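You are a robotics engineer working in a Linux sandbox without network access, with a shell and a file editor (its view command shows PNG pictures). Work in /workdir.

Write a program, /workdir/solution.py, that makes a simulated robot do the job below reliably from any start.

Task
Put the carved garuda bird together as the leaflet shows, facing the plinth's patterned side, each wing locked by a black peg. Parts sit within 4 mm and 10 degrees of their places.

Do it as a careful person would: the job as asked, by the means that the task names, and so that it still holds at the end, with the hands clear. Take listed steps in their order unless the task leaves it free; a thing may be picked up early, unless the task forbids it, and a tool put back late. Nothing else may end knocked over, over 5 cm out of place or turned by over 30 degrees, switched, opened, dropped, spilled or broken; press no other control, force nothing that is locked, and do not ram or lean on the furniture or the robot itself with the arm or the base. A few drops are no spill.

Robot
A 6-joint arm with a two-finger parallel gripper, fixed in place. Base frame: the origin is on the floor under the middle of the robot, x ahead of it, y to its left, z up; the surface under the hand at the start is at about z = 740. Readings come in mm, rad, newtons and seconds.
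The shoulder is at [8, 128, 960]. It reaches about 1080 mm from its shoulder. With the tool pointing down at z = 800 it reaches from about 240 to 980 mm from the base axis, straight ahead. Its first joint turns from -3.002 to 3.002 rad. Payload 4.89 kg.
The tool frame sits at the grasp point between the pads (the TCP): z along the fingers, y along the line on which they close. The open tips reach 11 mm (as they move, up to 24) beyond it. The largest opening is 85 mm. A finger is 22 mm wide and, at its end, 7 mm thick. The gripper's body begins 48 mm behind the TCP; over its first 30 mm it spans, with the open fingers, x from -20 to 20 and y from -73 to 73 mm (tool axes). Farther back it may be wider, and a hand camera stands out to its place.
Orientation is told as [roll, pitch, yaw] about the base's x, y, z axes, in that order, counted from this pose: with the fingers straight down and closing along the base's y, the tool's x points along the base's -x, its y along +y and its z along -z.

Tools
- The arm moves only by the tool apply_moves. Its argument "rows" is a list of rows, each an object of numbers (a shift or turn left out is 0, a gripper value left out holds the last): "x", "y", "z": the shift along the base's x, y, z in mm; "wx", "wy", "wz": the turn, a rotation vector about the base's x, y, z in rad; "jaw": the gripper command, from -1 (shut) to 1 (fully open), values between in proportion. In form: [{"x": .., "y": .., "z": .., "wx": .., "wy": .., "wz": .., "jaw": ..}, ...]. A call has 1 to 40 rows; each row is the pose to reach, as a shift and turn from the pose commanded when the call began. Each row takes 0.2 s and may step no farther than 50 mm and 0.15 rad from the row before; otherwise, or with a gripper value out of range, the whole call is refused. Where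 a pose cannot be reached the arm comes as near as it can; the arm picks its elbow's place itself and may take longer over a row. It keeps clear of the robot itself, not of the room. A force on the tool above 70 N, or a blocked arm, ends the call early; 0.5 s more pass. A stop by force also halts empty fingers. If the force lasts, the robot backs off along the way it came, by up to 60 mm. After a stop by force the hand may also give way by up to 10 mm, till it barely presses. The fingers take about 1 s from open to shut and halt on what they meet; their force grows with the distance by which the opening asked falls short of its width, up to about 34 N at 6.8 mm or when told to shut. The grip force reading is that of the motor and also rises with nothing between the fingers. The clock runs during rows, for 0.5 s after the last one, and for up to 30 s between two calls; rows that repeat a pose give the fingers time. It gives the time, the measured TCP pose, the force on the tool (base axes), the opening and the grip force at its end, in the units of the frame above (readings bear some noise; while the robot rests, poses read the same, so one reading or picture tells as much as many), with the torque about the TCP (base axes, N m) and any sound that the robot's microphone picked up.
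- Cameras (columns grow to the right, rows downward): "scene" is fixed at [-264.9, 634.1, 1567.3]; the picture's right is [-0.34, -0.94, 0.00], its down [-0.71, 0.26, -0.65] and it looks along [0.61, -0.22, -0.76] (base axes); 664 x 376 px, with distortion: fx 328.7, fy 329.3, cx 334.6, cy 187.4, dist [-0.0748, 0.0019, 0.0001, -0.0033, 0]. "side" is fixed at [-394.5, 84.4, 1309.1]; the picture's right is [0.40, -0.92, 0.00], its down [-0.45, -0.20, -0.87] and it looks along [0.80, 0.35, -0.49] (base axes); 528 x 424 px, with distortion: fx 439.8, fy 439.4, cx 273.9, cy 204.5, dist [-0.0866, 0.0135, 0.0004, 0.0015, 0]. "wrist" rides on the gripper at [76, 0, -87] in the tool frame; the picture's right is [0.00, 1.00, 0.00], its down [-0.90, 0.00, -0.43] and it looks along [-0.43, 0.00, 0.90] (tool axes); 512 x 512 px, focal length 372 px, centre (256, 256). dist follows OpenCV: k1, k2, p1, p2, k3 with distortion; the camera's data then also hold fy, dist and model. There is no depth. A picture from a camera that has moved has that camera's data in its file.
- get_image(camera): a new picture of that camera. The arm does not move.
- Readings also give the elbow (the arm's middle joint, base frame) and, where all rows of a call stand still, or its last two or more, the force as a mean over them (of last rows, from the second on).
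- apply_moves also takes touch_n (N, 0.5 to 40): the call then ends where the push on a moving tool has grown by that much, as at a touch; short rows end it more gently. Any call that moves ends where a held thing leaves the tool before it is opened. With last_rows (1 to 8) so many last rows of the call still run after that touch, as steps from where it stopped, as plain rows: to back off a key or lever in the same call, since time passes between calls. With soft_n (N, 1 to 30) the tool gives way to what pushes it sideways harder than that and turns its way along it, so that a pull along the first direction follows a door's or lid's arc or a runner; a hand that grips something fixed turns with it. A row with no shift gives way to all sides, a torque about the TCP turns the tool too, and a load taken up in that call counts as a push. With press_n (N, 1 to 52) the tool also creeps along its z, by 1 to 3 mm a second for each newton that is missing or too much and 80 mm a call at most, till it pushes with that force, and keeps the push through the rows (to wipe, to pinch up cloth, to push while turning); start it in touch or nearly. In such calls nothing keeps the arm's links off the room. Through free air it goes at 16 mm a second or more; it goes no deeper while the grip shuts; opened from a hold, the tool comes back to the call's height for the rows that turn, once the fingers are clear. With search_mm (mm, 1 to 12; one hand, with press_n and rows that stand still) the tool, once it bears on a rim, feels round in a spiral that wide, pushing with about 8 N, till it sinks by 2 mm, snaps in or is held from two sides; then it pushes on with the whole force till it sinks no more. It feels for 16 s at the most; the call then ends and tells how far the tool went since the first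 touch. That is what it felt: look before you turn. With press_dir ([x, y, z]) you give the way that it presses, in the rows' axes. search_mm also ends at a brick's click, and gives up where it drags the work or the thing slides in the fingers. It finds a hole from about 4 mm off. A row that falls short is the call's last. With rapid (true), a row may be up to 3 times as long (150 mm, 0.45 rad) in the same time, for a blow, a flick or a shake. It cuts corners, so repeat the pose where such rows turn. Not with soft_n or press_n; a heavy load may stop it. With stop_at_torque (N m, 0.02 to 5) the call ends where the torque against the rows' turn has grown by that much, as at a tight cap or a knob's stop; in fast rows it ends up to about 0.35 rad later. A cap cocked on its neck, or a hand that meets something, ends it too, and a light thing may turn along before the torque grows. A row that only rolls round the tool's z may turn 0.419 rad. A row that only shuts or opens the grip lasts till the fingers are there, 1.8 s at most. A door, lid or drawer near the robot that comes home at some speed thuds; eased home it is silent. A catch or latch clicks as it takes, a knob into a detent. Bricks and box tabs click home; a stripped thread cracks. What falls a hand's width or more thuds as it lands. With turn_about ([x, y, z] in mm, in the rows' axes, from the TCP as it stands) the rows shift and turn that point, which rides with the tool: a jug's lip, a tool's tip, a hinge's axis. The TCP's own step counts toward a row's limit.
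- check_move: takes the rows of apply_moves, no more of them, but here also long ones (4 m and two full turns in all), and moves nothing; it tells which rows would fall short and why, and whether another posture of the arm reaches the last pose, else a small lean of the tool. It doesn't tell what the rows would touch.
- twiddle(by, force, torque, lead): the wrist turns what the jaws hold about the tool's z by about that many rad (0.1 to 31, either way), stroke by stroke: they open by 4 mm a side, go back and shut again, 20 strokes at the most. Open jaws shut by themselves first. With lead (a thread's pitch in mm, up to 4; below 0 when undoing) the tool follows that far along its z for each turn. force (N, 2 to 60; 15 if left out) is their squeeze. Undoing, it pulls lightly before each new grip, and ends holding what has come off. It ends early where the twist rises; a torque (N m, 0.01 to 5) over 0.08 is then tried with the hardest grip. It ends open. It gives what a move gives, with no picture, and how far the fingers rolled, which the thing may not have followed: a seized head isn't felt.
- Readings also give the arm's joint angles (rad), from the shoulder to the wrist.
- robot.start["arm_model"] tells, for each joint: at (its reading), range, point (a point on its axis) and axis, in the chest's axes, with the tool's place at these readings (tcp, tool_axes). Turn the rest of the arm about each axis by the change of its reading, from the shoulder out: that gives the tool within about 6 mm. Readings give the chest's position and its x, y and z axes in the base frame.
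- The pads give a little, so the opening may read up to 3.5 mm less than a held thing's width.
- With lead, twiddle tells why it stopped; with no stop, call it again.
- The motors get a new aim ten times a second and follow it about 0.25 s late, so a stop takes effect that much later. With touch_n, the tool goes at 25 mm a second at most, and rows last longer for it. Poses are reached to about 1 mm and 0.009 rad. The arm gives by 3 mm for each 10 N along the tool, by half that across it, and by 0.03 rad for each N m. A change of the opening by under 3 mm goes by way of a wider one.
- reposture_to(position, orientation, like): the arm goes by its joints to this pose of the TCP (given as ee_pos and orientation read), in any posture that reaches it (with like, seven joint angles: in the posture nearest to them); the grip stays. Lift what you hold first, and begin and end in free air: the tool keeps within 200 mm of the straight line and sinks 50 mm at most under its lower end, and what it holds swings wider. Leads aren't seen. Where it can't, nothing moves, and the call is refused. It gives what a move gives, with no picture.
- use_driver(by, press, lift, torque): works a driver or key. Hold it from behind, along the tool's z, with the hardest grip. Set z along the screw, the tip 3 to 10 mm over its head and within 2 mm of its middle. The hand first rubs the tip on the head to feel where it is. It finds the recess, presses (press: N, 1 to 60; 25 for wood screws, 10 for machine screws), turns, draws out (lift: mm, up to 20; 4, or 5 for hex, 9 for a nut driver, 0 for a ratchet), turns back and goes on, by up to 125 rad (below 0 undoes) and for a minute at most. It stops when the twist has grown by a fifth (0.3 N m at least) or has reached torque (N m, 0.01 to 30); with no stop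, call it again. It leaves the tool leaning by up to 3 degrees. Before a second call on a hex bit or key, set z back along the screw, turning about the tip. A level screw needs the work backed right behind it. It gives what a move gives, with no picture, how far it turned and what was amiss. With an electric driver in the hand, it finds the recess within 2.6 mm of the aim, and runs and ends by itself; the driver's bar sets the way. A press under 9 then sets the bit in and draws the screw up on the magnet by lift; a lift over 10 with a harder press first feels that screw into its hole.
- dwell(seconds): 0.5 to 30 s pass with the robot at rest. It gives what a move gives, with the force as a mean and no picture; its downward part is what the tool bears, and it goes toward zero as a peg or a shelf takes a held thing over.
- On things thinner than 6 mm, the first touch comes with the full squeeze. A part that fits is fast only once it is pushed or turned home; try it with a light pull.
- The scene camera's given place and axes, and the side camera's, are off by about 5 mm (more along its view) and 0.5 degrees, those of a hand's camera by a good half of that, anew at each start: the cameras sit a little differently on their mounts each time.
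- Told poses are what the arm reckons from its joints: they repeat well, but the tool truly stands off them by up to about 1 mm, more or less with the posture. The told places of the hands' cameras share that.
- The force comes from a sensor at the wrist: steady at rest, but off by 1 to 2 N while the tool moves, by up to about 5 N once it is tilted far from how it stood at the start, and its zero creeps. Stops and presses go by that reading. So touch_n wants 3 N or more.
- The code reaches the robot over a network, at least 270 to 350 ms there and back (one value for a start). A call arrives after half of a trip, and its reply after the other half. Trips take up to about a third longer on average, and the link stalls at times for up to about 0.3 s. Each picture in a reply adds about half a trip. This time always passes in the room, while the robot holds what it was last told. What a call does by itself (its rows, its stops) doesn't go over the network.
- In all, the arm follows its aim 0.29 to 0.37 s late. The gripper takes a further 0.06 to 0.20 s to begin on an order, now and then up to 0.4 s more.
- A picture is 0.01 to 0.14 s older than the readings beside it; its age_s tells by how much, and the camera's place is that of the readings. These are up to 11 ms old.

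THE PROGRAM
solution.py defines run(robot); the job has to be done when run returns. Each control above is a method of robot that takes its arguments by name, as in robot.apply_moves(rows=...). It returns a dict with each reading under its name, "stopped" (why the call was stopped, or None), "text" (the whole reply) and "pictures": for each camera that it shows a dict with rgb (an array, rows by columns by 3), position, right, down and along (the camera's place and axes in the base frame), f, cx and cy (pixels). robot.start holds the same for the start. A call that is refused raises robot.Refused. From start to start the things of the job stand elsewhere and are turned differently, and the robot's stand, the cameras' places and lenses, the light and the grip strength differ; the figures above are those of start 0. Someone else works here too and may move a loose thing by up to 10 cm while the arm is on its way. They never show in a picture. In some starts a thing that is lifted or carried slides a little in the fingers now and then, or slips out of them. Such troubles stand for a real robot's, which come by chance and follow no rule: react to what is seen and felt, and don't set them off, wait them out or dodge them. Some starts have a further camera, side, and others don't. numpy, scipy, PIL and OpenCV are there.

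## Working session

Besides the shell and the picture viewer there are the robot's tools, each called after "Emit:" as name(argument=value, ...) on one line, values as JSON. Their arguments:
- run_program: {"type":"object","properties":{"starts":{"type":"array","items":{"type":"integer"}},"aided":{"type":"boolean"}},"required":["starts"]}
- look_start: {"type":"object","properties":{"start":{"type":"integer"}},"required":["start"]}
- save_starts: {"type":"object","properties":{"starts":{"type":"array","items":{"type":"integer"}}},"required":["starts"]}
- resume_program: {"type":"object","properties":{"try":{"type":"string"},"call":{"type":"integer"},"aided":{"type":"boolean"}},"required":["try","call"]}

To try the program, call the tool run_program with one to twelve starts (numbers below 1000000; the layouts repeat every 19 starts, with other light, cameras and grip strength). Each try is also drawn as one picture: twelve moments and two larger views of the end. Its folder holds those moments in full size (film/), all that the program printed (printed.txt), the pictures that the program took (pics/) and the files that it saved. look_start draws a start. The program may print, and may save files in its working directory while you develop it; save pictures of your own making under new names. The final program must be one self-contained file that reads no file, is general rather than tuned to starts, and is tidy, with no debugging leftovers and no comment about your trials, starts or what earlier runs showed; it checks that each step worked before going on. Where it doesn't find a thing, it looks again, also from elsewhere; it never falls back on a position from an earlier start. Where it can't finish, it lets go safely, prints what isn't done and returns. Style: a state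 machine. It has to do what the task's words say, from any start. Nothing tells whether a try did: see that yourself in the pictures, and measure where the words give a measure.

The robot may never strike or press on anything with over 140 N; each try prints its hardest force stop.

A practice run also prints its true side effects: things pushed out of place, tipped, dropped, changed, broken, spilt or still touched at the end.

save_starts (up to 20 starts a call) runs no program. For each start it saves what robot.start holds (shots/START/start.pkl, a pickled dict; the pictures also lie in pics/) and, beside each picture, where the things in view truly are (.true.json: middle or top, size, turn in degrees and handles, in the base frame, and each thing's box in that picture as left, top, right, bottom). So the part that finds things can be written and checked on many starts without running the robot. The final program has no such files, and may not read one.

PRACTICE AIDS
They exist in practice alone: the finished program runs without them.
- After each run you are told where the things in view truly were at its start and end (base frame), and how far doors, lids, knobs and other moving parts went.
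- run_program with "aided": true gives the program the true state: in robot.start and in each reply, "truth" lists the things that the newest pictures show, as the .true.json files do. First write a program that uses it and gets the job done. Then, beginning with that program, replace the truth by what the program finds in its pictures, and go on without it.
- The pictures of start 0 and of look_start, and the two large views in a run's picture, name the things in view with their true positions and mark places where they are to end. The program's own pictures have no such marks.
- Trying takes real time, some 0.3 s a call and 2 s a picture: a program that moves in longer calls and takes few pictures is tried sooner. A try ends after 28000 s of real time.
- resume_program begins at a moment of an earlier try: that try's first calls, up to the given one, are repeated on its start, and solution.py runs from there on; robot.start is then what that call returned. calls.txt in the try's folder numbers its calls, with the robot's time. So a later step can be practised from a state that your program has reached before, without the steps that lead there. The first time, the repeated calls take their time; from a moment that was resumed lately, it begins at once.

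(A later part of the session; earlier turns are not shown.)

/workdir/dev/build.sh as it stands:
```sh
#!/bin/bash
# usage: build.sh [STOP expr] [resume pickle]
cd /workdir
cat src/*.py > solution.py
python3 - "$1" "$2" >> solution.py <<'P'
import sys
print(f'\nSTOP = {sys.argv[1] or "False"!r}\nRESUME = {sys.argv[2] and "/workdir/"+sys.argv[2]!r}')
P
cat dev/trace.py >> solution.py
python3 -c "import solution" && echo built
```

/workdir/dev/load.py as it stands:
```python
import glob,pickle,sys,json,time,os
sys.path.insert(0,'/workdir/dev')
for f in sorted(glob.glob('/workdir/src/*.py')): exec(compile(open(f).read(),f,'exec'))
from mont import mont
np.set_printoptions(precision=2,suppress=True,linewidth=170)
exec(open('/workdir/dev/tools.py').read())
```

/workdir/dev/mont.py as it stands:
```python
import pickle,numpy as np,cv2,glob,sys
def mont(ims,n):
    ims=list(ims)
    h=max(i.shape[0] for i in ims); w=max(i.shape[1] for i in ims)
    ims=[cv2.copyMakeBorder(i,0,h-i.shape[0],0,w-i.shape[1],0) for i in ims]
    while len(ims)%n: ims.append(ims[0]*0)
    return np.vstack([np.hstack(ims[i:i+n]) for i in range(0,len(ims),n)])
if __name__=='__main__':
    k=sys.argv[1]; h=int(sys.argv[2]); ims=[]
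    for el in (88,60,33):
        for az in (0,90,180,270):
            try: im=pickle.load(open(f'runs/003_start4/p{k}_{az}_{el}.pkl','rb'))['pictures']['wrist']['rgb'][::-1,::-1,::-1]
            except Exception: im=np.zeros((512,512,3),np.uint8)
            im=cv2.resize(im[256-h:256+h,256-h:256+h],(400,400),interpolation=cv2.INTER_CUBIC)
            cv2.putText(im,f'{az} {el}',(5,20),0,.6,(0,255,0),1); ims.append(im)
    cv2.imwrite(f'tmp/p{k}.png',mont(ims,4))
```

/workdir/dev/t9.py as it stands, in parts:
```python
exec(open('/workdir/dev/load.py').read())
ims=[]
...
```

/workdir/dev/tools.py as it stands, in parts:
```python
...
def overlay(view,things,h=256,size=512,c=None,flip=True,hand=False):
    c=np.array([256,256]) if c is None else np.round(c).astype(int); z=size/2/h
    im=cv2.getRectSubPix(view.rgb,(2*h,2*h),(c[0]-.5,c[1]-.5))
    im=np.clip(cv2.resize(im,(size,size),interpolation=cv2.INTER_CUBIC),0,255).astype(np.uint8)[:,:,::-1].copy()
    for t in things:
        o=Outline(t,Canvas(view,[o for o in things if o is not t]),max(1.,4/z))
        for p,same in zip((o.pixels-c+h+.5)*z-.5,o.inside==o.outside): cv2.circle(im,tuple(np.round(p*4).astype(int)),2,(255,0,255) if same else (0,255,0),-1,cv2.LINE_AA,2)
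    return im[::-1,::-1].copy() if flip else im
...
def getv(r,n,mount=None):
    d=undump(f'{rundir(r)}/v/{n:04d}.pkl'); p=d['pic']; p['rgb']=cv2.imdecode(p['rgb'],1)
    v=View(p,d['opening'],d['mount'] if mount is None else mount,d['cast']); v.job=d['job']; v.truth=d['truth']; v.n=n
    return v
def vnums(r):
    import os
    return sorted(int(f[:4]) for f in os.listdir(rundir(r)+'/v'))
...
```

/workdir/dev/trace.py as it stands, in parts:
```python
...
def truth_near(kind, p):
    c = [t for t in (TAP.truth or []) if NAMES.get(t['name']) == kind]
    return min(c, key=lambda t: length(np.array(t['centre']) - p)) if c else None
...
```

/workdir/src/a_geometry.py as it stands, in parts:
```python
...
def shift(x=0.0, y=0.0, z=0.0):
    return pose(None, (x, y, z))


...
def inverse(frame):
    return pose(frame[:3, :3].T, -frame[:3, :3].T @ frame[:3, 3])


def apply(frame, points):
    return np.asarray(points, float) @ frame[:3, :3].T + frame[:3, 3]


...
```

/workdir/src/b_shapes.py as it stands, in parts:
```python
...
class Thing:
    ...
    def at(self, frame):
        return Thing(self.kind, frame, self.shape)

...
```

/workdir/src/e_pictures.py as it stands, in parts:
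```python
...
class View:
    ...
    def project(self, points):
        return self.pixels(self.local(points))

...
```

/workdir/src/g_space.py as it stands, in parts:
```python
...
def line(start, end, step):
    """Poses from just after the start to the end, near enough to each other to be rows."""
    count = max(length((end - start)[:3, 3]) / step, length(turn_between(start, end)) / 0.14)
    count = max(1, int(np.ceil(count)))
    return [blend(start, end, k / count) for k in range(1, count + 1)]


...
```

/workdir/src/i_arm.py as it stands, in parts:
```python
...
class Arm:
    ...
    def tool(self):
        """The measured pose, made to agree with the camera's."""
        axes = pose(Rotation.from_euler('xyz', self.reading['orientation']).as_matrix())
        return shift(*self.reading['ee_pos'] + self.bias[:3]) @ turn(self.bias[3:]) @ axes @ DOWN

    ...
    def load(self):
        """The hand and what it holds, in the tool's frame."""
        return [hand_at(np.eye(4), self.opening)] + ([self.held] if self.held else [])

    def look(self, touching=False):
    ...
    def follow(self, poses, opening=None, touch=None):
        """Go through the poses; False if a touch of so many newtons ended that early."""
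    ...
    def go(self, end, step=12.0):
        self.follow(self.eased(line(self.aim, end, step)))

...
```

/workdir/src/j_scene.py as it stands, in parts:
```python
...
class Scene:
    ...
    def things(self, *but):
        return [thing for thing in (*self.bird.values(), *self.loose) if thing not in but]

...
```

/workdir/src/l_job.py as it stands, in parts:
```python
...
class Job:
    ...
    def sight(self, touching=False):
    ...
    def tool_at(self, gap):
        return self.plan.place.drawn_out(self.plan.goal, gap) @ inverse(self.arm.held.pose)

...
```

```bash
cd /workdir && L=runs/008_start0/log.txt; sed -n '/== PICK wing #276/,/== RECOVER wing #296/p' $L | cut -c1-190; echo; sed -n '/== PICK wing #308/,/== RECOVER wing #328/p' $L | cut -c1-190; grep -c check $L; grep check $L | head -5; grep "look eye" $L | head -26 | tr '\n' ' '
```

```text
== PICK wing #276 clock 332.7 cpu 49 real 255
    #277 look eye [724. 391. 917.]
      like 0.81 [pick] wing [801.2 382.5 791.8] yaw -9.4 tilt 0.9 | err [-0.8 -0.5 -1.2] tyaw -9 ttilt 0
    #278 move 12 [ -0.7   0.5 -44.7] j9.0 t8 -> [798.0, 383.7, 783.9] F[-0.8, 0.6, 1.2] w31.3 
    #279 move 1 [0. 0. 0.] j-1.0 tNone -> [798.0, 383.9, 783.0] F[-0.3, 0.7, 1.5] w7.3 
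    #280 look eye [723. 393. 871.]
      like 0.75 [track_held] wing [801.4 382.4 791.2] yaw -10.0 tilt 1.0 | err [-0.6 -0.6 -1.8] tyaw -9 ttilt 0
== CARRY wing #280 clock 338.4 cpu 49 real 260
    #281 move 5 [ 0.  0. 45.] j9.0 tNone -> [797.6, 383.8, 828.3] F[0.0, 0.6, 0.4] w7.3 
    #283 move 16 [-256.5  163.3   49.8] j9.0 tNone -> [541.2, 547.0, 878.6] F[0.2, 0.9, 0.7] w7.3 
== INSERT wing #283 clock 345.4 cpu 49 real 263
    #284 look eye [465. 537. 965.]
      like 0.76 [track_held] wing [544.8 546.5 886.7] yaw 5.3 tilt 1.4 | err [-0.2 -0.5 -1.3] tyaw 6 ttilt 1
  sight 0.2s out 25.5 gap 47.5 tipoff [47.53 -0.92  1.11] ang 1.9 inhand [ 0.31  0.29 -0.01] [-0.65  1.31  0.27]
       body [428.1 532.5 844.6] yaw 4.8 tilt 2.0 | err [ 0.1 -0.5 -1.4] tyaw 5 ttilt 0
       plinth [429.  527.  753.8] yaw 5.0 tilt 0.0 | err [ 0.   0.  -0.2] tyaw 5 ttilt 0
    #285 move 5 [-20.2  -1.    0.8] j9.0 tNone -> [521.0, 545.5, 878.9] F[0.4, 0.7, 0.7] w7.3 
    #286 look eye [442. 536. 964.]
      like 0.75 [track_held] wing [524.4 545.7 887.5] yaw 4.9 tilt 0.6 | err [-0.6 -0.3 -1.5] tyaw 5 ttilt 3
  sight 0.3s out 5.3 gap 27.3 tipoff [27.27 -0.37 -0.2 ] ang 0.6 inhand [ 0.3   0.37 -0.  ] [-0.11  1.29  0.28]
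       body [428.7 532.5 845.4] yaw 4.7 tilt 0.5 | err [ 0.7 -0.5 -0.6] tyaw 5 ttilt 0
       plinth [429.  526.9 754. ] yaw 4.9 tilt 0.0 | err [ 0.  -0.1 -0. ] tyaw 5 ttilt 0
    #287 move 15 [-28.   -2.5  -0.4] j9.0 t6 -> [504.1, 544.0, 879.9] F[2.0, 1.2, 1.9] w7.3 stopped in row 12: the force on the tool changed by as much as was asked; the commanded pose now l
    #288 look eye [426. 534. 965.]
      like 0.76 [track_held] wing [507.4 544.  888.5] yaw 4.8 tilt 0.9 | err [-0.6  0.  -1.5] tyaw 5 ttilt 2
  sight 0.3s out -9.0 gap 13.0 tipoff [13.23 -0.73  1.63] ang 1.2 inhand [0.41 0.34 0.02] [-0.04  2.27  0.32]
       body [425.2 533.2 845.8] yaw 4.8 tilt 2.2 | err [ 3.2  1.2 -1.2] tyaw 5 ttilt 0
       plinth [427.5 526.9 753.9] yaw 5.0 tilt 0.0 | err [-0.5 -0.1 -0.1] tyaw 5 ttilt 0
== RELEASE wing #288 clock 352.2 cpu 50 real 270
    #289 move 1 [0. 0. 0.] j-0.5 tNone -> [503.6, 543.7, 879.0] F[0.6, 1.4, 0.6] w22.7  heard:thud
    #290 move 7 [-1.1 -0.2 45. ] j9.0 tNone -> [502.7, 543.8, 923.7] F[0.2, 1.2, 0.7] w22.7 
== CHECK wing #290 clock 356.9 cpu 50 real 272
    #292 move 10 [-100.   -17.6   32.8] j1.0 tNone -> [402.7, 526.0, 956.6] F[-0.4, 0.7, -0.9] w84.8 
    #293 look eye [297. 495. 994.]
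    #295 move 12 [ 42.5 -25.    9.1] j1.0 tNone -> [445.0, 501.4, 965.7] F[-0.7, 1.1, -0.5] w84.8 
    #296 look eye [ 421.  402. 1022.]
      like 0.04 [find_seated] wing [496.4 542.4 887.4] yaw 6.2 tilt 3.2 | err [-222.6   49.4   94.4] tyaw 171 ttilt 0
      like 0.05 [find_seated] wing [498.4 543.3 883.1] yaw 8.2 tilt 6.4 | err [-220.6   50.3   90.1] tyaw 171 ttilt 0
      like 0.05 [find_seated] wing [500.1 543.1 883.9] yaw 7.7 tilt 5.9 | err [-218.9   50.1   90.9] tyaw 171 ttilt 0
      like 0.05 [find_seated] wing [508.7 545.3 886.3] yaw 8.9 tilt 4.1 | err [-210.3   52.3   93.3] tyaw 171 ttilt 0
      like 0.05 [find_seated] wing [509.3 546.  885.2] yaw 9.5 tilt 4.0 | err [-209.7   53.    92.2] tyaw 171 ttilt 0
      like 0.04 [find_seated] wing [508.  542.5 888. ] yaw 6.3 tilt 5.2 | err [-211.    49.5   95. ] tyaw 171 ttilt 0
CHECK: the left wing is not in its place
== RECOVER wing #296 clock 364.5 cpu 51 real 277

== PICK wing #308 clock 386.9 cpu 53 real 289
    #309 look eye [685. 494. 929.]
      like 0.78 [pick] wing [721.3 491.8 791.9] yaw 169.8 tilt 0.8 | err [ 2.3 -1.2 -1.1] tyaw 171 ttilt 0
    #310 move 12 [-10.4   2.3 -43.3] j9.0 t8 -> [728.0, 491.6, 783.0] F[-1.2, 1.1, 1.7] w30.8 
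    #311 move 1 [0. 0. 0.] j-1.0 tNone -> [727.8, 491.5, 783.2] F[-0.8, 0.6, 1.7] w7.3 
    #312 look eye [675. 497. 886.]
      like 0.74 [track_held] wing [720.5 492.2 792.3] yaw 169.4 tilt 0.8 | err [ 0.5 -0.8 -0.7] tyaw 170 ttilt 1
== CARRY wing #312 clock 393.1 cpu 53 real 293
    #313 move 5 [ 0.  0. 45.] j9.0 tNone -> [727.6, 491.5, 829.0] F[-0.8, 0.9, 0.9] w7.3 
    #315 move 23 [-409.7   36.5   49.8] j9.0 tNone -> [317.9, 527.7, 878.4] F[-0.6, 0.7, 1.9] w7.3 
== INSERT wing #315 clock 401.6 cpu 53 real 299
    #316 look eye [265. 520. 981.]
      like 0.71 [track_held] wing [309.1 526.4 887.4] yaw -174.9 tilt 2.3 | err [ 0.1 -0.6  2.4] tyaw -175 ttilt 2
  sight 0.2s out 26.6 gap 48.6 tipoff [48.55 -1.5   3.5 ] ang 2.3 inhand [ 1.95  0.13 -0.07] [ 0.23 -1.58  0.03]
       body [428.5 530.2 845. ] yaw 4.6 tilt 0.4 | err [ 1.5 -2.8 -1. ] tyaw 6 ttilt 0
       plinth [428.6 524.9 754. ] yaw 5.0 tilt 0.0 | err [ 0.6 -2.1  0. ] tyaw 5 ttilt 0
    #317 move 5 [21.6  0.4 -1.1] j9.0 tNone -> [340.0, 527.8, 877.0] F[-1.4, 0.8, 1.4] w7.3 
    #318 look eye [292. 520. 982.]
      like 0.70 [track_held] wing [331.1 526.7 886.4] yaw -175.0 tilt 0.2 | err [ 0.1 -0.3  1.4] tyaw -175 ttilt 0
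  sight 0.2s out 5.3 gap 27.3 tipoff [27.16  1.15  0.36] ang 0.2 inhand [ 2.21  0.1  -0.06] [ 0.19 -1.99  0.12]
       body [428.  531.  844.9] yaw 4.7 tilt 0.1 | err [ 1.  -2.  -1.1] tyaw 6 ttilt 0
       plinth [428.2 525.3 753.9] yaw 5.0 tilt 0.0 | err [ 0.2 -1.7 -0.1] tyaw 5 ttilt 0
    #319 move 15 [28.4  3.4 -0.2] j9.0 t6 -> [350.8, 530.3, 878.0] F[-1.9, 0.6, 4.0] w7.3 stopped in row 8: the force on the tool changed by as much as was asked; the commanded pose now lies
    #320 look eye [303. 523. 984.]
      like 0.71 [track_held] wing [342.  528.9 887.8] yaw -175.1 tilt 0.4 | err [-0.  -0.1  1.8] tyaw -175 ttilt 0
  sight 0.2s out -5.4 gap 16.6 tipoff [16.53 -0.    1.43] ang 0.4 inhand [ 2.15  0.09 -0.05] [ 0.13 -2.01  0.17]
       body [428.4 531.4 845.1] yaw 4.9 tilt 0.0 | err [-4.6 -2.6 -1.9] tyaw 5 ttilt 1
       plinth [428.9 525.5 754.1] yaw 4.9 tilt 0.0 | err [-0.1 -1.5  0.1] tyaw 5 ttilt 0
== RELEASE wing #320 clock 407.5 cpu 54 real 307
    #321 move 1 [0. 0. 0.] j-0.5 tNone -> [351.0, 529.9, 877.1] F[-0.4, 1.0, 1.9] w22.7 
    #322 move 7 [12.8  0.9 43.1] j9.0 tNone -> [363.9, 530.8, 919.8] F[0.1, 1.5, 1.8] w22.7 
== CHECK wing #322 clock 412.2 cpu 54 real 310
    #324 move 14 [ -8.7 -35.8  35.4] j1.0 tNone -> [355.2, 494.9, 955.0] F[-1.2, 1.6, -1.5] w84.8 
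    #325 look eye [279. 416. 994.]
    #327 move 14 [49.1 -0.2  9.1] j1.0 tNone -> [403.8, 495.0, 964.5] F[-1.9, 1.3, 0.8] w84.8 
    #328 look eye [ 432.  397. 1021.]
      like 0.04 [find_seated] wing [358.7 528.2 888.4] yaw -175.5 tilt 5.2 | err [ 21.7  35.2 120.4] tyaw -155 ttilt 83
      like 0.04 [find_seated] wing [358.6 528.1 888.4] yaw -175.5 tilt 5.3 | err [ 21.6  35.1 120.4] tyaw -155 ttilt 83
      like 0.04 [find_seated] wing [355.8 525.2 886.3] yaw -175.3 tilt 9.8 | err [ 18.8  32.2 118.3] tyaw -155 ttilt 83
      like 0.05 [find_seated] wing [345.6 531.3 886.1] yaw -178.4 tilt 2.6 | err [  8.6  38.3 118.1] tyaw -155 ttilt 83
      like 0.07 [find_seated] wing [342.4 529.1 887.9] yaw -176.5 tilt 3.0 | err [  5.4  36.1 119.9] tyaw -155 ttilt 83
      like 0.06 [find_seated] wing [340.  523.9 890.5] yaw -173.4 tilt 7.8 | err [  3.   30.9 122.5] tyaw -155 ttilt 83
CHECK: the right wing is not in its place
== RECOVER wing #328 clock 421.1 cpu 55 real 317
122
    #30 check would fall short: row 15, 16, 17, 18, 19 (row 15: the arm would meet the robot's body; short by 36.0 mm and 0.052 rad; no clear posture reaches the last pose from here; it does with the tool turned by
    #31 check would fall short: row 17, 18, 19, 20, 21, 22, 23 (row 17: the arm would meet the robot's body; short by 38.0 mm and 0.052 rad; no clear posture reaches the last pose from here; it does with the tool t
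    #32 check would fall short: row 26, 27, 28, 29, 30 (row 26: the arm would meet the robot's body; short by 41.0 mm and 0.052 rad; no clear posture reaches the last pose from here; it does with the tool turned by
    #33 check would fall short: row 27, 28, 29, 30, 31, 32, 33, 34 (row 27: the arm would meet the robot's body; short by 7.0 mm and 0.017 rad; no clear posture reaches the last pose from here; it does with the too
    #34 check would fall short: row 29, 30, 31, 32 (row 29: the arm would meet the robot's body; short by 17.0 mm and 0.017 rad; no clear posture reaches the last pose from here; it does with the tool turned by [0.
    #2 look eye [ 431.  325. 1177.]     #5 look eye [ 605.  595. 1183.]     #8 look eye [ 352.  519. 1183.]     #11 look eye [ 105.  500. 1184.]     #14 look eye [ -18.  720. 1183.]     #17 look eye [ 280.  915. 1183.]     #20 look eye [-176.  656. 1183.]     #23 look eye [ 829.  409. 1190.]     #26 look eye [ 476.  765. 1190.]     #29 look eye [ 887.  232. 1190.]     #146 look eye [  75.  359. 1189.]     #149 look eye [-135.  859. 1184.]     #152 look eye [340. 680. 930.]     #155 look eye [ 407.  522. 1004.]     #158 look eye [600. 482. 931.]     #161 look eye [429. 422. 981.]     #172 look eye [583. 616. 931.]     #175 look eye [355. 490. 893.]     #178 look eye [313. 373. 938.]     #181 look eye [133. 313. 892.]     #184 look eye [113. 359. 882.]     #187 look eye [134. 368. 843.]     #191 look eye [481. 436. 895.]     #193 look eye [481. 435. 876.]     #195 look eye [481. 434. 853.]     #200 look eye [498. 388. 892.] 
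```

```bash
cd /workdir && cat > dev/ov.py <<'E'
exec(open('/workdir/dev/load.py').read())
# ov.py run size half  n1 n2 ...   (overlay of the belief just before each picture; half<0: no overlay)
r=sys.argv[1]; size=int(sys.argv[2]); h=int(sys.argv[3]); ims=[]
ns=[]
for a in sys.argv[4:]:
    if '-' in a: lo,hi=map(int,a.split('-')); ns+=[n for n in vnums(r) if lo<=n<=hi]
    else: ns.append(int(a))
for n in ns:
    v=getv(r,n); j=v.job; th=j.scene.things(); c=None
    if j.arm.held: th.append(j.arm.held.at(v.tool@j.arm.held.pose))
    if abs(h)<256 and j.arm.held: c=v.project(apply(th[-1].pose,j.plan.place.tip if j.plan.place else (0,0,0)))
    if j.scene.table: th=[j.scene.table]+th
    im=overlay(v,th if h>0 else [],abs(h),size,c); cv2.putText(im,str(n),(5,20),0,.6,(0,0,255),2); ims.append(im)
cv2.imwrite('/workdir/tmp/r.png',mont(ims,min(len(ims),max(1,1600//size))))
E
python3 dev/ov.py 8 400 256 277-290 313-325
```

```text
(no output)
```

View /workdir/tmp/r.png

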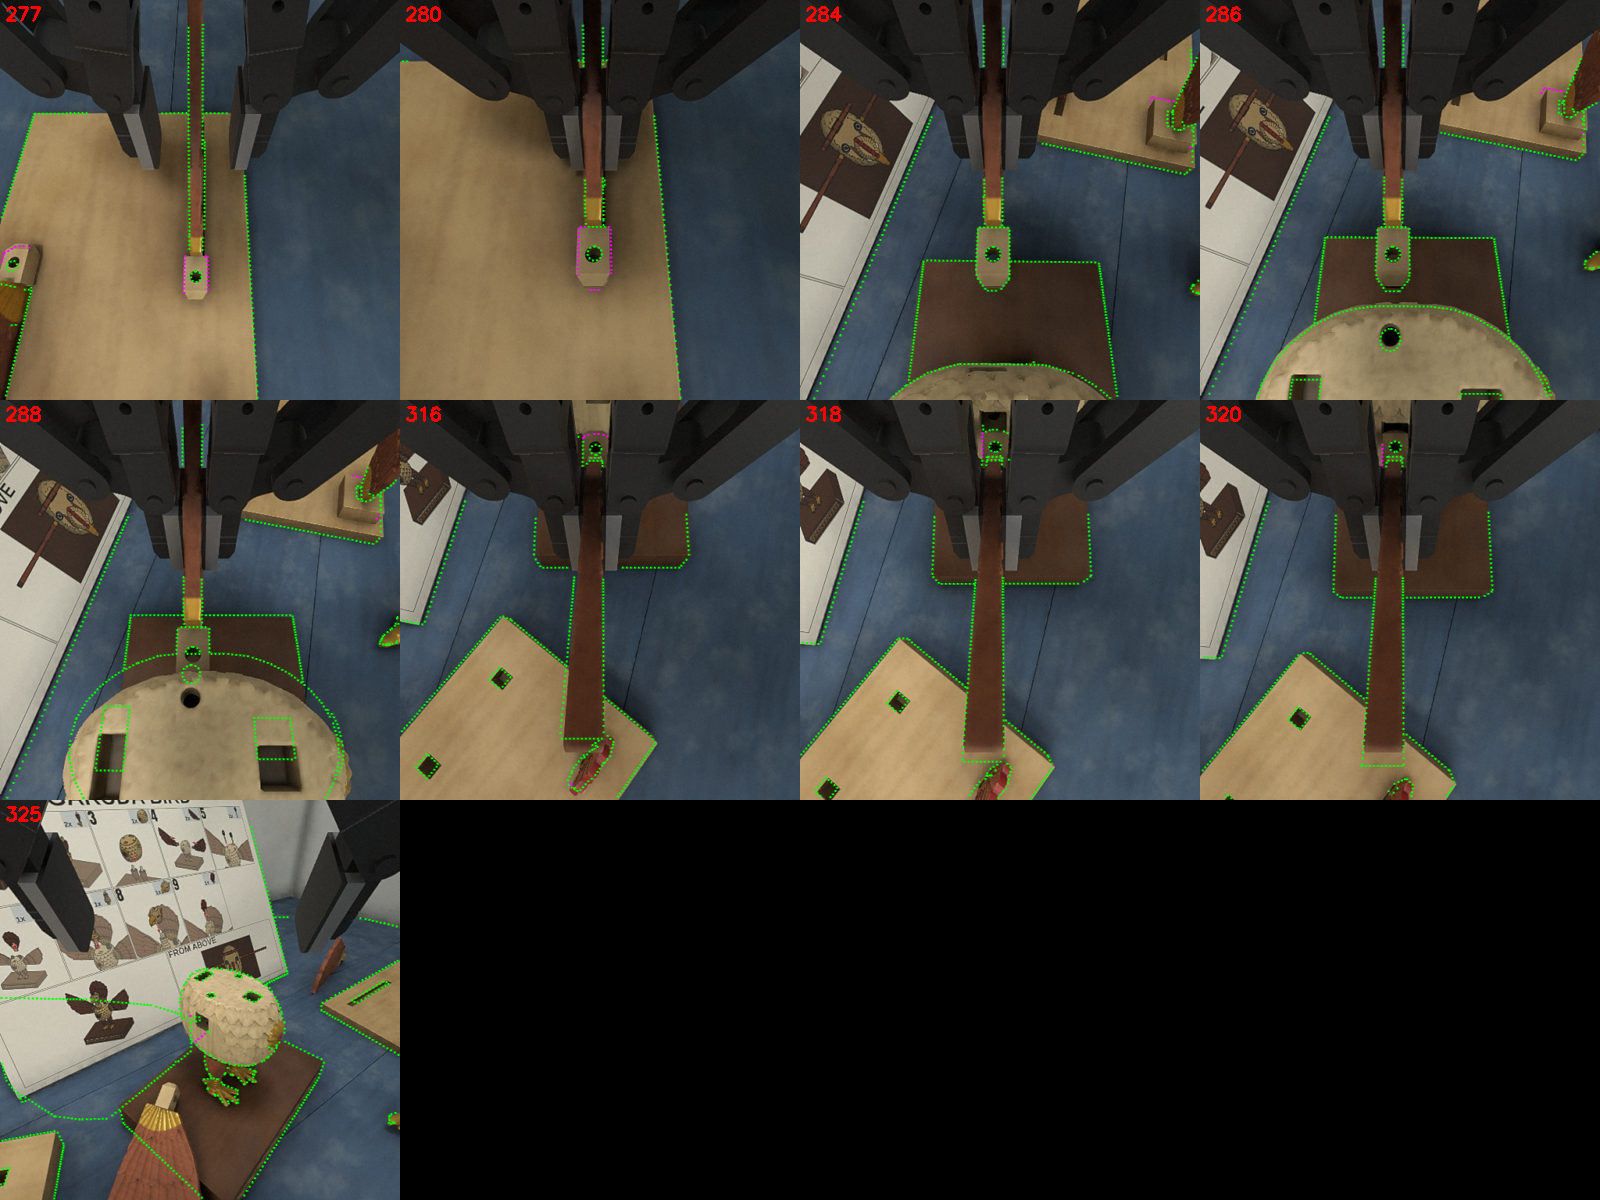

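```bash
cd /workdir && cat > dev/e1.py <<'E'
job=JOB; arm=job.arm; place=job.plan.place
def tr():
    w=truth_near('wing',arm.tool[:3,3]); b=truth_near('body',arm.tool[:3,3]); p=truth_near('plinth',arm.tool[:3,3])
    print('TR rel',np.array(w['centre'])-b['centre'],'wing',w['centre'],w['yaw'],w['tilt'],w['foot_top_z'],'body',b['centre'],b['yaw'],b['tilt'],b['foot_top_z'],'pl',p['centre'],p['yaw'],'legs',[(t['tilt'],t['foot_top_z']) for t in TAP.truth if t['name']=='bird leg'],arm.reading['force'])
job.sight(); arm.go(job.tool_at(28),6); job.sight(); tr()
T=lambda g,dz:shift(z=dz)@T0[0]@shift(x=g)@T0[1]
for dz in (-1,-2,0,1):
    T0=(job.plan.goal,inverse(arm.held.pose))
    print('TR dz',dz,T(0,dz)[2,3])
    arm.go(T(25,dz),6); tr()
    for g in (16,10,4,-2):
        arm.follow(line(arm.aim,T(g,dz),2)); tr()
    arm.look(True)
    arm.go(T(32,dz),3); tr(); job.sight()
E
dev/build.sh "exec(open('/workdir/dev/e1.py').read(),globals()) or True" runs/008_start0/s/0283_INSERT.pkl
```

```text
built
```

Emit:
resume_program(try="008_start0", call=283, aided=true)

```text
start 0: the program ran to its end; ended at 402 s after 35 calls; force stops 0; side effects: garuda wing1 is still touched; picture: runs/009_start0/film.png
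truly, at the start (base frame, mm): bird plinth middle [429.0, 527.0, 754.0], turned 5.0 degrees; carved bird body middle [327.0, 385.0, 768.0], turned -81.0 degrees; bird leg middle [234.0, 418.0, 780.0], turned -96.0 degrees; carved wing middle [719.0, 493.0, 793.0], turned 171.0 degrees; black locking peg middle [-22.0, 587.0, 745.0], turned 113.0 degrees; bird leg middle [159.0, 390.0, 780.0], turned -64.0 degrees; carved wing middle [802.0, 383.0, 793.0], turned -9.0 degrees; black locking peg middle [72.0, 391.0, 746.0], turned -102.0 degrees; fan-shaped tail middle [654.0, 402.0, 807.0], turned -9.0 degrees; bird neck middle [512.0, 304.0, 768.0], turned -33.0 degrees; beaked bird head middle [523.0, 379.0, 756.0], turned -151.0 degrees; red crest middle [198.0, 520.0, 773.0], turned -33.0 degrees; wing holder middle [751.0, 437.0, 753.0], turned -9.0 degrees
truly, at the end (base frame, mm): bird plinth middle [416.0, 525.0, 754.0], turned 6.0 degrees; carved bird body middle [414.0, 531.0, 846.0], turned 8.0 degrees; bird leg middle [401.0, 523.0, 791.0], turned 6.0 degrees; carved wing middle [719.0, 493.0, 793.0], turned 171.0 degrees; black locking peg middle [-22.0, 587.0, 745.0], turned 113.0 degrees; bird leg middle [430.0, 526.0, 792.0], turned 6.0 degrees; carved wing middle [529.0, 547.0, 889.0], turned 6.0 degrees; black locking peg middle [72.0, 391.0, 746.0], turned -102.0 degrees; fan-shaped tail middle [654.0, 402.0, 807.0], turned -9.0 degrees; bird neck middle [512.0, 304.0, 768.0], turned -33.0 degrees; beaked bird head middle [523.0, 379.0, 756.0], turned -151.0 degrees; red crest middle [198.0, 520.0, 773.0], turned -33.0 degrees; bird leaflet middle [498.0, 742.0, 873.0], turned -7.0 degrees; wing holder middle [751.0, 437.0, 753.0], turned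 -9.0 degrees; leg holder middle [158.0, 596.0, 751.0], turned -33.0 degrees
END INSERT undone ['left wing', 'right wing', 'left peg', 'right peg', 'tail', 'neck', 'head', 'crest'] clock 401.2 cpu 2 real 50 MB 167
```

```bash
cd /workdir && grep -E "^TR|sight|Error" runs/009*/log.txt | cut -c1-260; sed -n 281,285p runs/008_start0/calls.txt
```

```text
  sight 0.3s out 25.5 gap 47.5 tipoff [47.65 -1.05  1.12] ang 2.0 inhand [ 0.32  0.29 -0.01] [-0.66  1.33  0.27]
  sight 0.3s out 5.7 gap 27.7 tipoff [27.82 -0.32 -0.41] ang 0.9 inhand [ 0.3   0.38 -0.  ] [-0.1   1.29  0.28]
TR rel [97. 13. 43.] wing [525.0, 546.0, 889.0] 5.0 3 [837.0, 941.0] body [428.0, 533.0, 846.0] 5.0 0 [818.0, 874.0] pl [429.0, 527.0, 754.0] 5.0 legs [(0, [751.0, 832.0]), (0, [751.0, 832.0])] [0.2, 0.7, 0.2]
TR dz -1 877.4796413533791
TR rel [95. 13. 42.] wing [523.0, 546.0, 888.0] 5.0 2 [836.0, 939.0] body [428.0, 533.0, 846.0] 5.0 0 [818.0, 874.0] pl [429.0, 527.0, 754.0] 5.0 legs [(0, [751.0, 832.0]), (0, [751.0, 832.0])] [0.6, 0.8, 0.4]
TR rel [88. 13. 41.] wing [513.0, 545.0, 888.0] 5.0 2 [837.0, 940.0] body [425.0, 532.0, 847.0] 5.0 0 [818.0, 875.0] pl [429.0, 527.0, 754.0] 5.0 legs [(3, [751.0, 833.0]), (3, [751.0, 833.0])] [0.6, 1.5, 1.2]
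TR rel [87. 13. 42.] wing [508.0, 545.0, 889.0] 5.0 2 [838.0, 941.0] body [421.0, 532.0, 847.0] 6.0 1 [819.0, 876.0] pl [428.0, 527.0, 754.0] 5.0 legs [(6, [751.0, 833.0]), (6, [751.0, 834.0])] [3.8, 1.6, 5.0]
TR rel [88. 13. 43.] wing [503.0, 545.0, 890.0] 5.0 2 [838.0, 941.0] body [415.0, 532.0, 847.0] 7.0 0 [819.0, 876.0] pl [423.0, 526.0, 754.0] 6.0 legs [(6, [751.0, 834.0]), (6, [751.0, 834.0])] [4.3, 1.5, 5.0]
TR rel [87. 13. 42.] wing [497.0, 544.0, 889.0] 5.0 2 [838.0, 941.0] body [410.0, 531.0, 847.0] 7.0 0 [819.0, 876.0] pl [417.0, 525.0, 754.0] 6.0 legs [(6, [751.0, 833.0]), (6, [751.0, 834.0])] [3.8, 1.5, 5.5]
TR rel [113.  16.  42.] wing [529.0, 547.0, 888.0] 5.0 2 [837.0, 940.0] body [416.0, 531.0, 846.0] 7.0 0 [818.0, 874.0] pl [417.0, 525.0, 754.0] 6.0 legs [(0, [751.0, 832.0]), (0, [751.0, 832.0])] [0.0, 1.0, 0.3]
  sight 0.3s out 9.8 gap 31.8 tipoff [31.64  0.17  0.38] ang 0.9 inhand [0.28 0.35 0.  ] [0.01 1.47 0.32]
TR dz -2 875.9112825351388
TR rel [106.  16.  40.] wing [522.0, 547.0, 886.0] 6.0 2 [834.0, 937.0] body [416.0, 531.0, 846.0] 7.0 0 [818.0, 874.0] pl [417.0, 525.0, 754.0] 6.0 legs [(0, [751.0, 832.0]), (0, [751.0, 832.0])] [0.2, 0.4, 0.3]
TR rel [97. 15. 40.] wing [513.0, 546.0, 886.0] 6.0 2 [834.0, 937.0] body [416.0, 531.0, 846.0] 7.0 0 [818.0, 874.0] pl [417.0, 525.0, 754.0] 6.0 legs [(0, [751.0, 832.0]), (0, [751.0, 832.0])] [0.6, 0.5, 0.9]
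TR rel [91. 15. 40.] wing [507.0, 546.0, 886.0] 6.0 2 [835.0, 937.0] body [416.0, 531.0, 846.0] 7.0 0 [818.0, 874.0] pl [417.0, 525.0, 754.0] 6.0 legs [(0, [751.0, 832.0]), (0, [751.0, 832.0])] [0.5, 1.5, -0.1]
TR rel [89. 14. 39.] wing [501.0, 545.0, 886.0] 6.0 2 [835.0, 937.0] body [412.0, 531.0, 847.0] 7.0 2 [818.0, 876.0] pl [417.0, 525.0, 754.0] 6.0 legs [(3, [751.0, 833.0]), (3, [751.0, 833.0])] [1.3, 1.6, 0.0]
TR rel [90. 14. 38.] wing [496.0, 545.0, 886.0] 6.0 2 [835.0, 937.0] body [406.0, 531.0, 848.0] 7.0 6 [817.0, 879.0] pl [416.0, 525.0, 754.0] 6.0 legs [(6, [751.0, 834.0]), (6, [751.0, 834.0])] [2.6, 0.9, 1.7]
TR rel [114.  16.  40.] wing [529.0, 547.0, 886.0] 6.0 2 [834.0, 937.0] body [415.0, 531.0, 846.0] 8.0 0 [818.0, 874.0] pl [416.0, 525.0, 754.0] 6.0 legs [(0, [751.0, 832.0]), (0, [751.0, 832.0])] [-0.1, 1.0, 0.1]
  sight 0.2s out 9.6 gap 31.6 tipoff [31.5  -0.17 -1.59] ang 0.2 inhand [0.29 0.34 0.  ] [-0.23  1.48  0.29]
TR dz 0 877.5728425203159
TR rel [107.  16.  42.] wing [522.0, 547.0, 888.0] 6.0 2 [836.0, 939.0] body [415.0, 531.0, 846.0] 8.0 0 [818.0, 874.0] pl [416.0, 525.0, 754.0] 6.0 legs [(0, [751.0, 832.0]), (0, [751.0, 832.0])] [0.6, 0.3, 1.4]
TR rel [98. 15. 41.] wing [513.0, 546.0, 887.0] 6.0 2 [836.0, 939.0] body [415.0, 531.0, 846.0] 8.0 0 [818.0, 874.0] pl [416.0, 525.0, 754.0] 6.0 legs [(0, [751.0, 832.0]), (0, [751.0, 832.0])] [-0.3, 0.9, 0.2]
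TR rel [93. 15. 41.] wing [508.0, 546.0, 887.0] 6.0 2 [836.0, 938.0] body [415.0, 531.0, 846.0] 8.0 0 [818.0, 874.0] pl [416.0, 525.0, 754.0] 6.0 legs [(0, [751.0, 832.0]), (0, [751.0, 832.0])] [0.4, 0.4, 0.7]
TR rel [87. 14. 42.] wing [501.0, 545.0, 888.0] 6.0 2 [837.0, 939.0] body [414.0, 531.0, 846.0] 8.0 0 [818.0, 874.0] pl [416.0, 525.0, 754.0] 6.0 legs [(1, [751.0, 832.0]), (1, [751.0, 832.0])] [0.6, 0.6, 0.7]
TR rel [87. 14. 42.] wing [496.0, 544.0, 889.0] 6.0 2 [838.0, 940.0] body [409.0, 530.0, 847.0] 8.0 0 [819.0, 875.0] pl [416.0, 525.0, 754.0] 6.0 legs [(5, [751.0, 833.0]), (5, [751.0, 834.0])] [3.3, 1.8, 3.9]
TR rel [115.  16.  41.] wing [529.0, 547.0, 887.0] 6.0 2 [836.0, 938.0] body [414.0, 531.0, 846.0] 8.0 0 [818.0, 874.0] pl [416.0, 525.0, 754.0] 6.0 legs [(0, [751.0, 832.0]), (0, [751.0, 832.0])] [-0.5, 0.6, 0.5]
  sight 0.2s out 9.6 gap 31.6 tipoff [31.53 -0.36 -0.71] ang 0.3 inhand [0.28 0.35 0.  ] [0.01 1.43 0.32]
TR dz 1 878.9383637562021
TR rel [108.  16.  43.] wing [522.0, 547.0, 889.0] 6.0 2 [838.0, 940.0] body [414.0, 531.0, 846.0] 8.0 0 [818.0, 874.0] pl [416.0, 525.0, 754.0] 6.0 legs [(0, [751.0, 832.0]), (0, [751.0, 832.0])] [0.3, 0.6, 0.4]
TR rel [99. 15. 43.] wing [513.0, 546.0, 889.0] 6.0 2 [838.0, 940.0] body [414.0, 531.0, 846.0] 8.0 0 [818.0, 874.0] pl [416.0, 525.0, 754.0] 6.0 legs [(0, [751.0, 832.0]), (0, [751.0, 832.0])] [0.5, 1.2, 0.7]
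TR rel [93. 14. 43.] wing [507.0, 545.0, 889.0] 6.0 2 [837.0, 940.0] body [414.0, 531.0, 846.0] 8.0 0 [818.0, 874.0] pl [416.0, 525.0, 754.0] 6.0 legs [(0, [751.0, 832.0]), (0, [751.0, 832.0])] [0.4, 0.8, 0.6]
TR rel [87. 14. 43.] wing [501.0, 545.0, 889.0] 6.0 2 [837.0, 940.0] body [414.0, 531.0, 846.0] 8.0 0 [818.0, 874.0] pl [416.0, 525.0, 754.0] 6.0 legs [(0, [751.0, 832.0]), (0, [751.0, 832.0])] [0.3, 0.8, 0.9]
TR rel [86. 14. 43.] wing [496.0, 545.0, 890.0] 6.0 2 [838.0, 941.0] body [410.0, 531.0, 847.0] 8.0 1 [818.0, 876.0] pl [416.0, 525.0, 754.0] 6.0 legs [(4, [751.0, 833.0]), (4, [751.0, 833.0])] [1.6, 1.5, 2.1]
TR rel [116.  16.  43.] wing [530.0, 547.0, 889.0] 6.0 2 [837.0, 940.0] body [414.0, 531.0, 846.0] 8.0 0 [818.0, 874.0] pl [416.0, 525.0, 754.0] 6.0 legs [(0, [751.0, 832.0]), (0, [751.0, 832.0])] [0.4, 1.2, 0.8]
  sight 0.2s out 10.1 gap 32.1 tipoff [31.9   0.58  0.8 ] ang 0.3 inhand [0.26 0.32 0.  ] [0.1  1.33 0.37]
281 340.9 s apply_moves
282 341.3 s check_move
283 345.4 s apply_moves
284 345.8 s get_image
285 348.2 s apply_moves
```

```bash
cd /workdir && sed -i 's/for dz in (-1,-2,0,1)/for dz in (2,3,4,1.5)/; s/for g in (16,10,4,-2)/for g in (14,8,2,-2)/' dev/e1.py
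```

```text
(no output)
```

Emit:
resume_program(try="008_start0", call=283, aided=true)

```text
start 0: the program ran to its end; ended at 404 s after 35 calls; force stops 0; side effects: garuda wing1 is still touched; picture: runs/010_start0/film.png
truly, at the start (base frame, mm): bird plinth middle [429.0, 527.0, 754.0], turned 5.0 degrees; carved bird body middle [327.0, 385.0, 768.0], turned -81.0 degrees; bird leg middle [234.0, 418.0, 780.0], turned -96.0 degrees; carved wing middle [719.0, 493.0, 793.0], turned 171.0 degrees; black locking peg middle [-22.0, 587.0, 745.0], turned 113.0 degrees; bird leg middle [159.0, 390.0, 780.0], turned -64.0 degrees; carved wing middle [802.0, 383.0, 793.0], turned -9.0 degrees; black locking peg middle [72.0, 391.0, 746.0], turned -102.0 degrees; fan-shaped tail middle [654.0, 402.0, 807.0], turned -9.0 degrees; bird neck middle [512.0, 304.0, 768.0], turned -33.0 degrees; beaked bird head middle [523.0, 379.0, 756.0], turned -151.0 degrees; red crest middle [198.0, 520.0, 773.0], turned -33.0 degrees; wing holder middle [751.0, 437.0, 753.0], turned -9.0 degrees
truly, at the end (base frame, mm): bird plinth middle [429.0, 527.0, 754.0], turned 5.0 degrees; carved bird body middle [429.0, 534.0, 846.0], turned 5.0 degrees; bird leg middle [414.0, 526.0, 791.0], turned 5.0 degrees; carved wing middle [719.0, 493.0, 793.0], turned 171.0 degrees; black locking peg middle [-22.0, 587.0, 745.0], turned 113.0 degrees; bird leg middle [444.0, 528.0, 791.0], turned 5.0 degrees; carved wing middle [529.0, 548.0, 890.0], turned 5.0 degrees; black locking peg middle [72.0, 391.0, 746.0], turned -102.0 degrees; fan-shaped tail middle [654.0, 402.0, 807.0], turned -9.0 degrees; bird neck middle [512.0, 304.0, 768.0], turned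 -33.0 degrees; beaked bird head middle [523.0, 379.0, 756.0], turned -151.0 degrees; red crest middle [198.0, 520.0, 773.0], turned -33.0 degrees; bird leaflet middle [498.0, 742.0, 873.0], turned -7.0 degrees; wing holder middle [751.0, 437.0, 753.0], turned -9.0 degrees; leg holder middle [158.0, 596.0, 751.0], turned -33.0 degrees
END INSERT undone ['left wing', 'right wing', 'left peg', 'right peg', 'tail', 'neck', 'head', 'crest'] clock 402.9 cpu 2 real 65 MB 159
```

```bash
cd /workdir && grep -E "^TR|sight|Error" runs/010*/log.txt | sed 's/\.0//g' | cut -c1-260; python3 dev/ov.py 10 400 -100 280-330
```

```text
  sight 0.3s out 25.5 gap 47.5 tipoff [47.68 -1.33  17] ang 1.9 inhand [ 0.31  0.29 -01] [-0.67  1.27  0.26]
  sight 0.2s out 5.5 gap 27.5 tipoff [27.59  0.42 -0.12] ang 0.7 inhand [0.31 0.37 0.  ] [-0.15  1.32  0.28]
TR rel [97. 14. 43.] wing [525, 547, 889] 5 3 [837, 941] body [428, 533, 846] 5 0 [818, 874] pl [429, 527, 754] 5 legs [(0, [751, 832]), (0, [751, 832])] [0.4, 0.8, 0.3]
TR dz 2 880.4762869577459
TR rel [94. 13. 45.] wing [522, 546, 891] 5 2 [839, 942] body [428, 533, 846] 5 0 [818, 874] pl [429, 527, 754] 5 legs [(0, [751, 832]), (0, [751, 832])] [0.5, 1.1, 0.8]
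TR rel [83. 11. 45.] wing [511, 545, 891] 5 2 [839, 942] body [428, 534, 846] 5 0 [818, 874] pl [429, 527, 754] 5 legs [(0, [751, 832]), (0, [751, 832])] [0.5, 1.1, 0.3]
TR rel [79. 11. 45.] wing [506, 544, 891] 5 2 [839, 943] body [427, 533, 846] 5 1 [818, 875] pl [429, 527, 754] 5 legs [(1, [751, 832]), (1, [751, 832])] [0.5, 1.2, -0.3]
TR rel [72. 11. 44.] wing [499, 544, 890] 5 2 [839, 942] body [427, 533, 846] 5 1 [818, 875] pl [429, 527, 754] 5 legs [(1, [751, 832]), (0, [751, 832])] [0.3, 0.8, -0.1]
TR rel [69. 10. 44.] wing [495, 544, 891] 5 2 [839, 943] body [426, 534, 847] 6 2 [818, 875] pl [429, 527, 754] 5 legs [(1, [751, 832]), (1, [751, 832])] [0.7, 1, 0.5]
TR rel [100.  12.  45.] wing [529, 546, 891] 5 2 [839, 943] body [429, 534, 846] 5 0 [818, 874] pl [429, 527, 754] 5 legs [(0, [751, 832]), (0, [751, 832])] [-0.6, 1, 0.1]
  sight 0.2s out 8.6 gap 30.6 tipoff [30.8  -0.57  2.2 ] ang 0.4 inhand [0.26 0.37 0.  ] [-01  1.1   0.31]
TR dz 3 881.4241667747256
TR rel [95. 13. 44.] wing [524, 547, 890] 5 2 [839, 941] body [429, 534, 846] 5 0 [818, 874] pl [429, 527, 754] 5 legs [(0, [751, 832]), (0, [751, 832])] [0.4, 0.8, 0.3]
TR rel [85. 12. 44.] wing [513, 546, 891] 5 2 [840, 942] body [428, 534, 847] 5 2 [818, 876] pl [429, 527, 754] 5 legs [(0, [751, 832]), (0, [751, 832])] [0.8, 1.2, -0.1]
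TR rel [80. 11. 44.] wing [507, 545, 891] 5 2 [840, 942] body [427, 534, 847] 5 2 [818, 876] pl [429, 527, 754] 5 legs [(2, [751, 833]), (1, [751, 832])] [1.4, 0.1, 0.4]
TR rel [74. 11. 44.] wing [500, 545, 891] 5 2 [840, 942] body [426, 534, 847] 6 2 [817, 876] pl [429, 527, 754] 5 legs [(2, [751, 833]), (2, [751, 833])] [0.7, 0.4, 0.1]
TR rel [71. 10. 44.] wing [497, 544, 891] 5 2 [840, 942] body [426, 534, 847] 5 2 [818, 876] pl [429, 527, 754] 5 legs [(2, [751, 833]), (2, [751, 833])] [0.6, 1.3, 0.2]
TR rel [102.  13.  45.] wing [531, 547, 891] 5 2 [841, 942] body [429, 534, 846] 5 0 [818, 874] pl [429, 527, 754] 5 legs [(0, [751, 832]), (0, [751, 832])] [-0.6, 0.9, 0.6]
  sight 0.2s out 10.1 gap 32.1 tipoff [32.17 -02  3.3 ] ang 0.5 inhand [0.28 0.33 01] [04 1.22 0.36]
TR dz 4 882.6209889387703
TR rel [94. 13. 47.] wing [523, 547, 893] 6 2 [841, 944] body [429, 534, 846] 5 0 [818, 874] pl [429, 527, 754] 5 legs [(0, [751, 832]), (0, [751, 832])] [0.2, 0.6, 0.6]
TR rel [86. 12. 46.] wing [512, 546, 893] 6 2 [841, 945] body [426, 534, 847] 5 2 [818, 876] pl [429, 527, 754] 5 legs [(2, [751, 833]), (2, [751, 833])] [0.7, 0.3, 0]
TR rel [81. 12. 46.] wing [506, 546, 893] 6 2 [841, 944] body [425, 534, 847] 6 3 [817, 877] pl [429, 527, 754] 5 legs [(2, [751, 833]), (2, [751, 833])] [-0.3, 0.4, -0.9]
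TR rel [76. 11. 45.] wing [500, 545, 892] 6 2 [841, 944] body [424, 534, 847] 6 3 [818, 877] pl [429, 527, 754] 5 legs [(3, [751, 833]), (2, [751, 833])] [0.5, 0.9, 0.6]
TR rel [72. 11. 46.] wing [496, 545, 893] 6 2 [841, 944] body [424, 534, 847] 6 4 [817, 877] pl [429, 527, 754] 5 legs [(3, [751, 833]), (3, [751, 833])] [0.1, 1.1, 0.2]
TR rel [102.  14.  47.] wing [530, 548, 893] 6 2 [841, 944] body [428, 534, 846] 5 0 [818, 874] pl [429, 527, 754] 5 legs [(0, [751, 832]), (0, [751, 832])] [-0.5, 0.9, 0.3]
  sight 0.2s out 11 gap 33 tipoff [32.94 -0.4   4.  ] ang 0.5 inhand [0.29 0.34 01] [-0.28  1.21  0.29]
TR dz 1.5 879.7488812945435
TR rel [94. 13. 44.] wing [522, 547, 890] 5 2 [838, 941] body [428, 534, 846] 5 0 [818, 874] pl [429, 527, 754] 5 legs [(0, [751, 832]), (0, [751, 832])] [0.7, 1, 0.8]
TR rel [84. 13. 44.] wing [512, 547, 890] 5 2 [838, 941] body [428, 534, 846] 5 0 [818, 874] pl [429, 527, 754] 5 legs [(0, [751, 832]), (0, [751, 832])] [0.6, 0.7, 0.9]
TR rel [77. 12. 43.] wing [505, 546, 889] 5 2 [838, 941] body [428, 534, 846] 5 0 [818, 874] pl [429, 527, 754] 5 legs [(0, [751, 832]), (0, [751, 832])] [0.4, 1.1, 0.4]
TR rel [72. 11. 44.] wing [500, 545, 890] 5 2 [838, 941] body [428, 534, 846] 5 0 [818, 874] pl [429, 527, 754] 5 legs [(0, [751, 832]), (1, [751, 832])] [0.5, 0.6, 0.6]
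TR rel [68. 11. 44.] wing [495, 545, 890] 5 2 [838, 941] body [427, 534, 846] 5 1 [818, 875] pl [429, 527, 754] 5 legs [(1, [751, 832]), (1, [751, 832])] [0.5, 1.1, 0]
TR rel [100.  14.  44.] wing [529, 548, 890] 5 2 [838, 941] body [429, 534, 846] 5 0 [818, 874] pl [429, 527, 754] 5 legs [(0, [751, 832]), (0, [751, 832])] [-0.7, 0.3, 0.9]
  sight 0.2s out 8.8 gap 30.8 tipoff [30.74 -0.44  1.17] ang 0.4 inhand [0.27 0.37 01] [-03  1.12  0.31]
```

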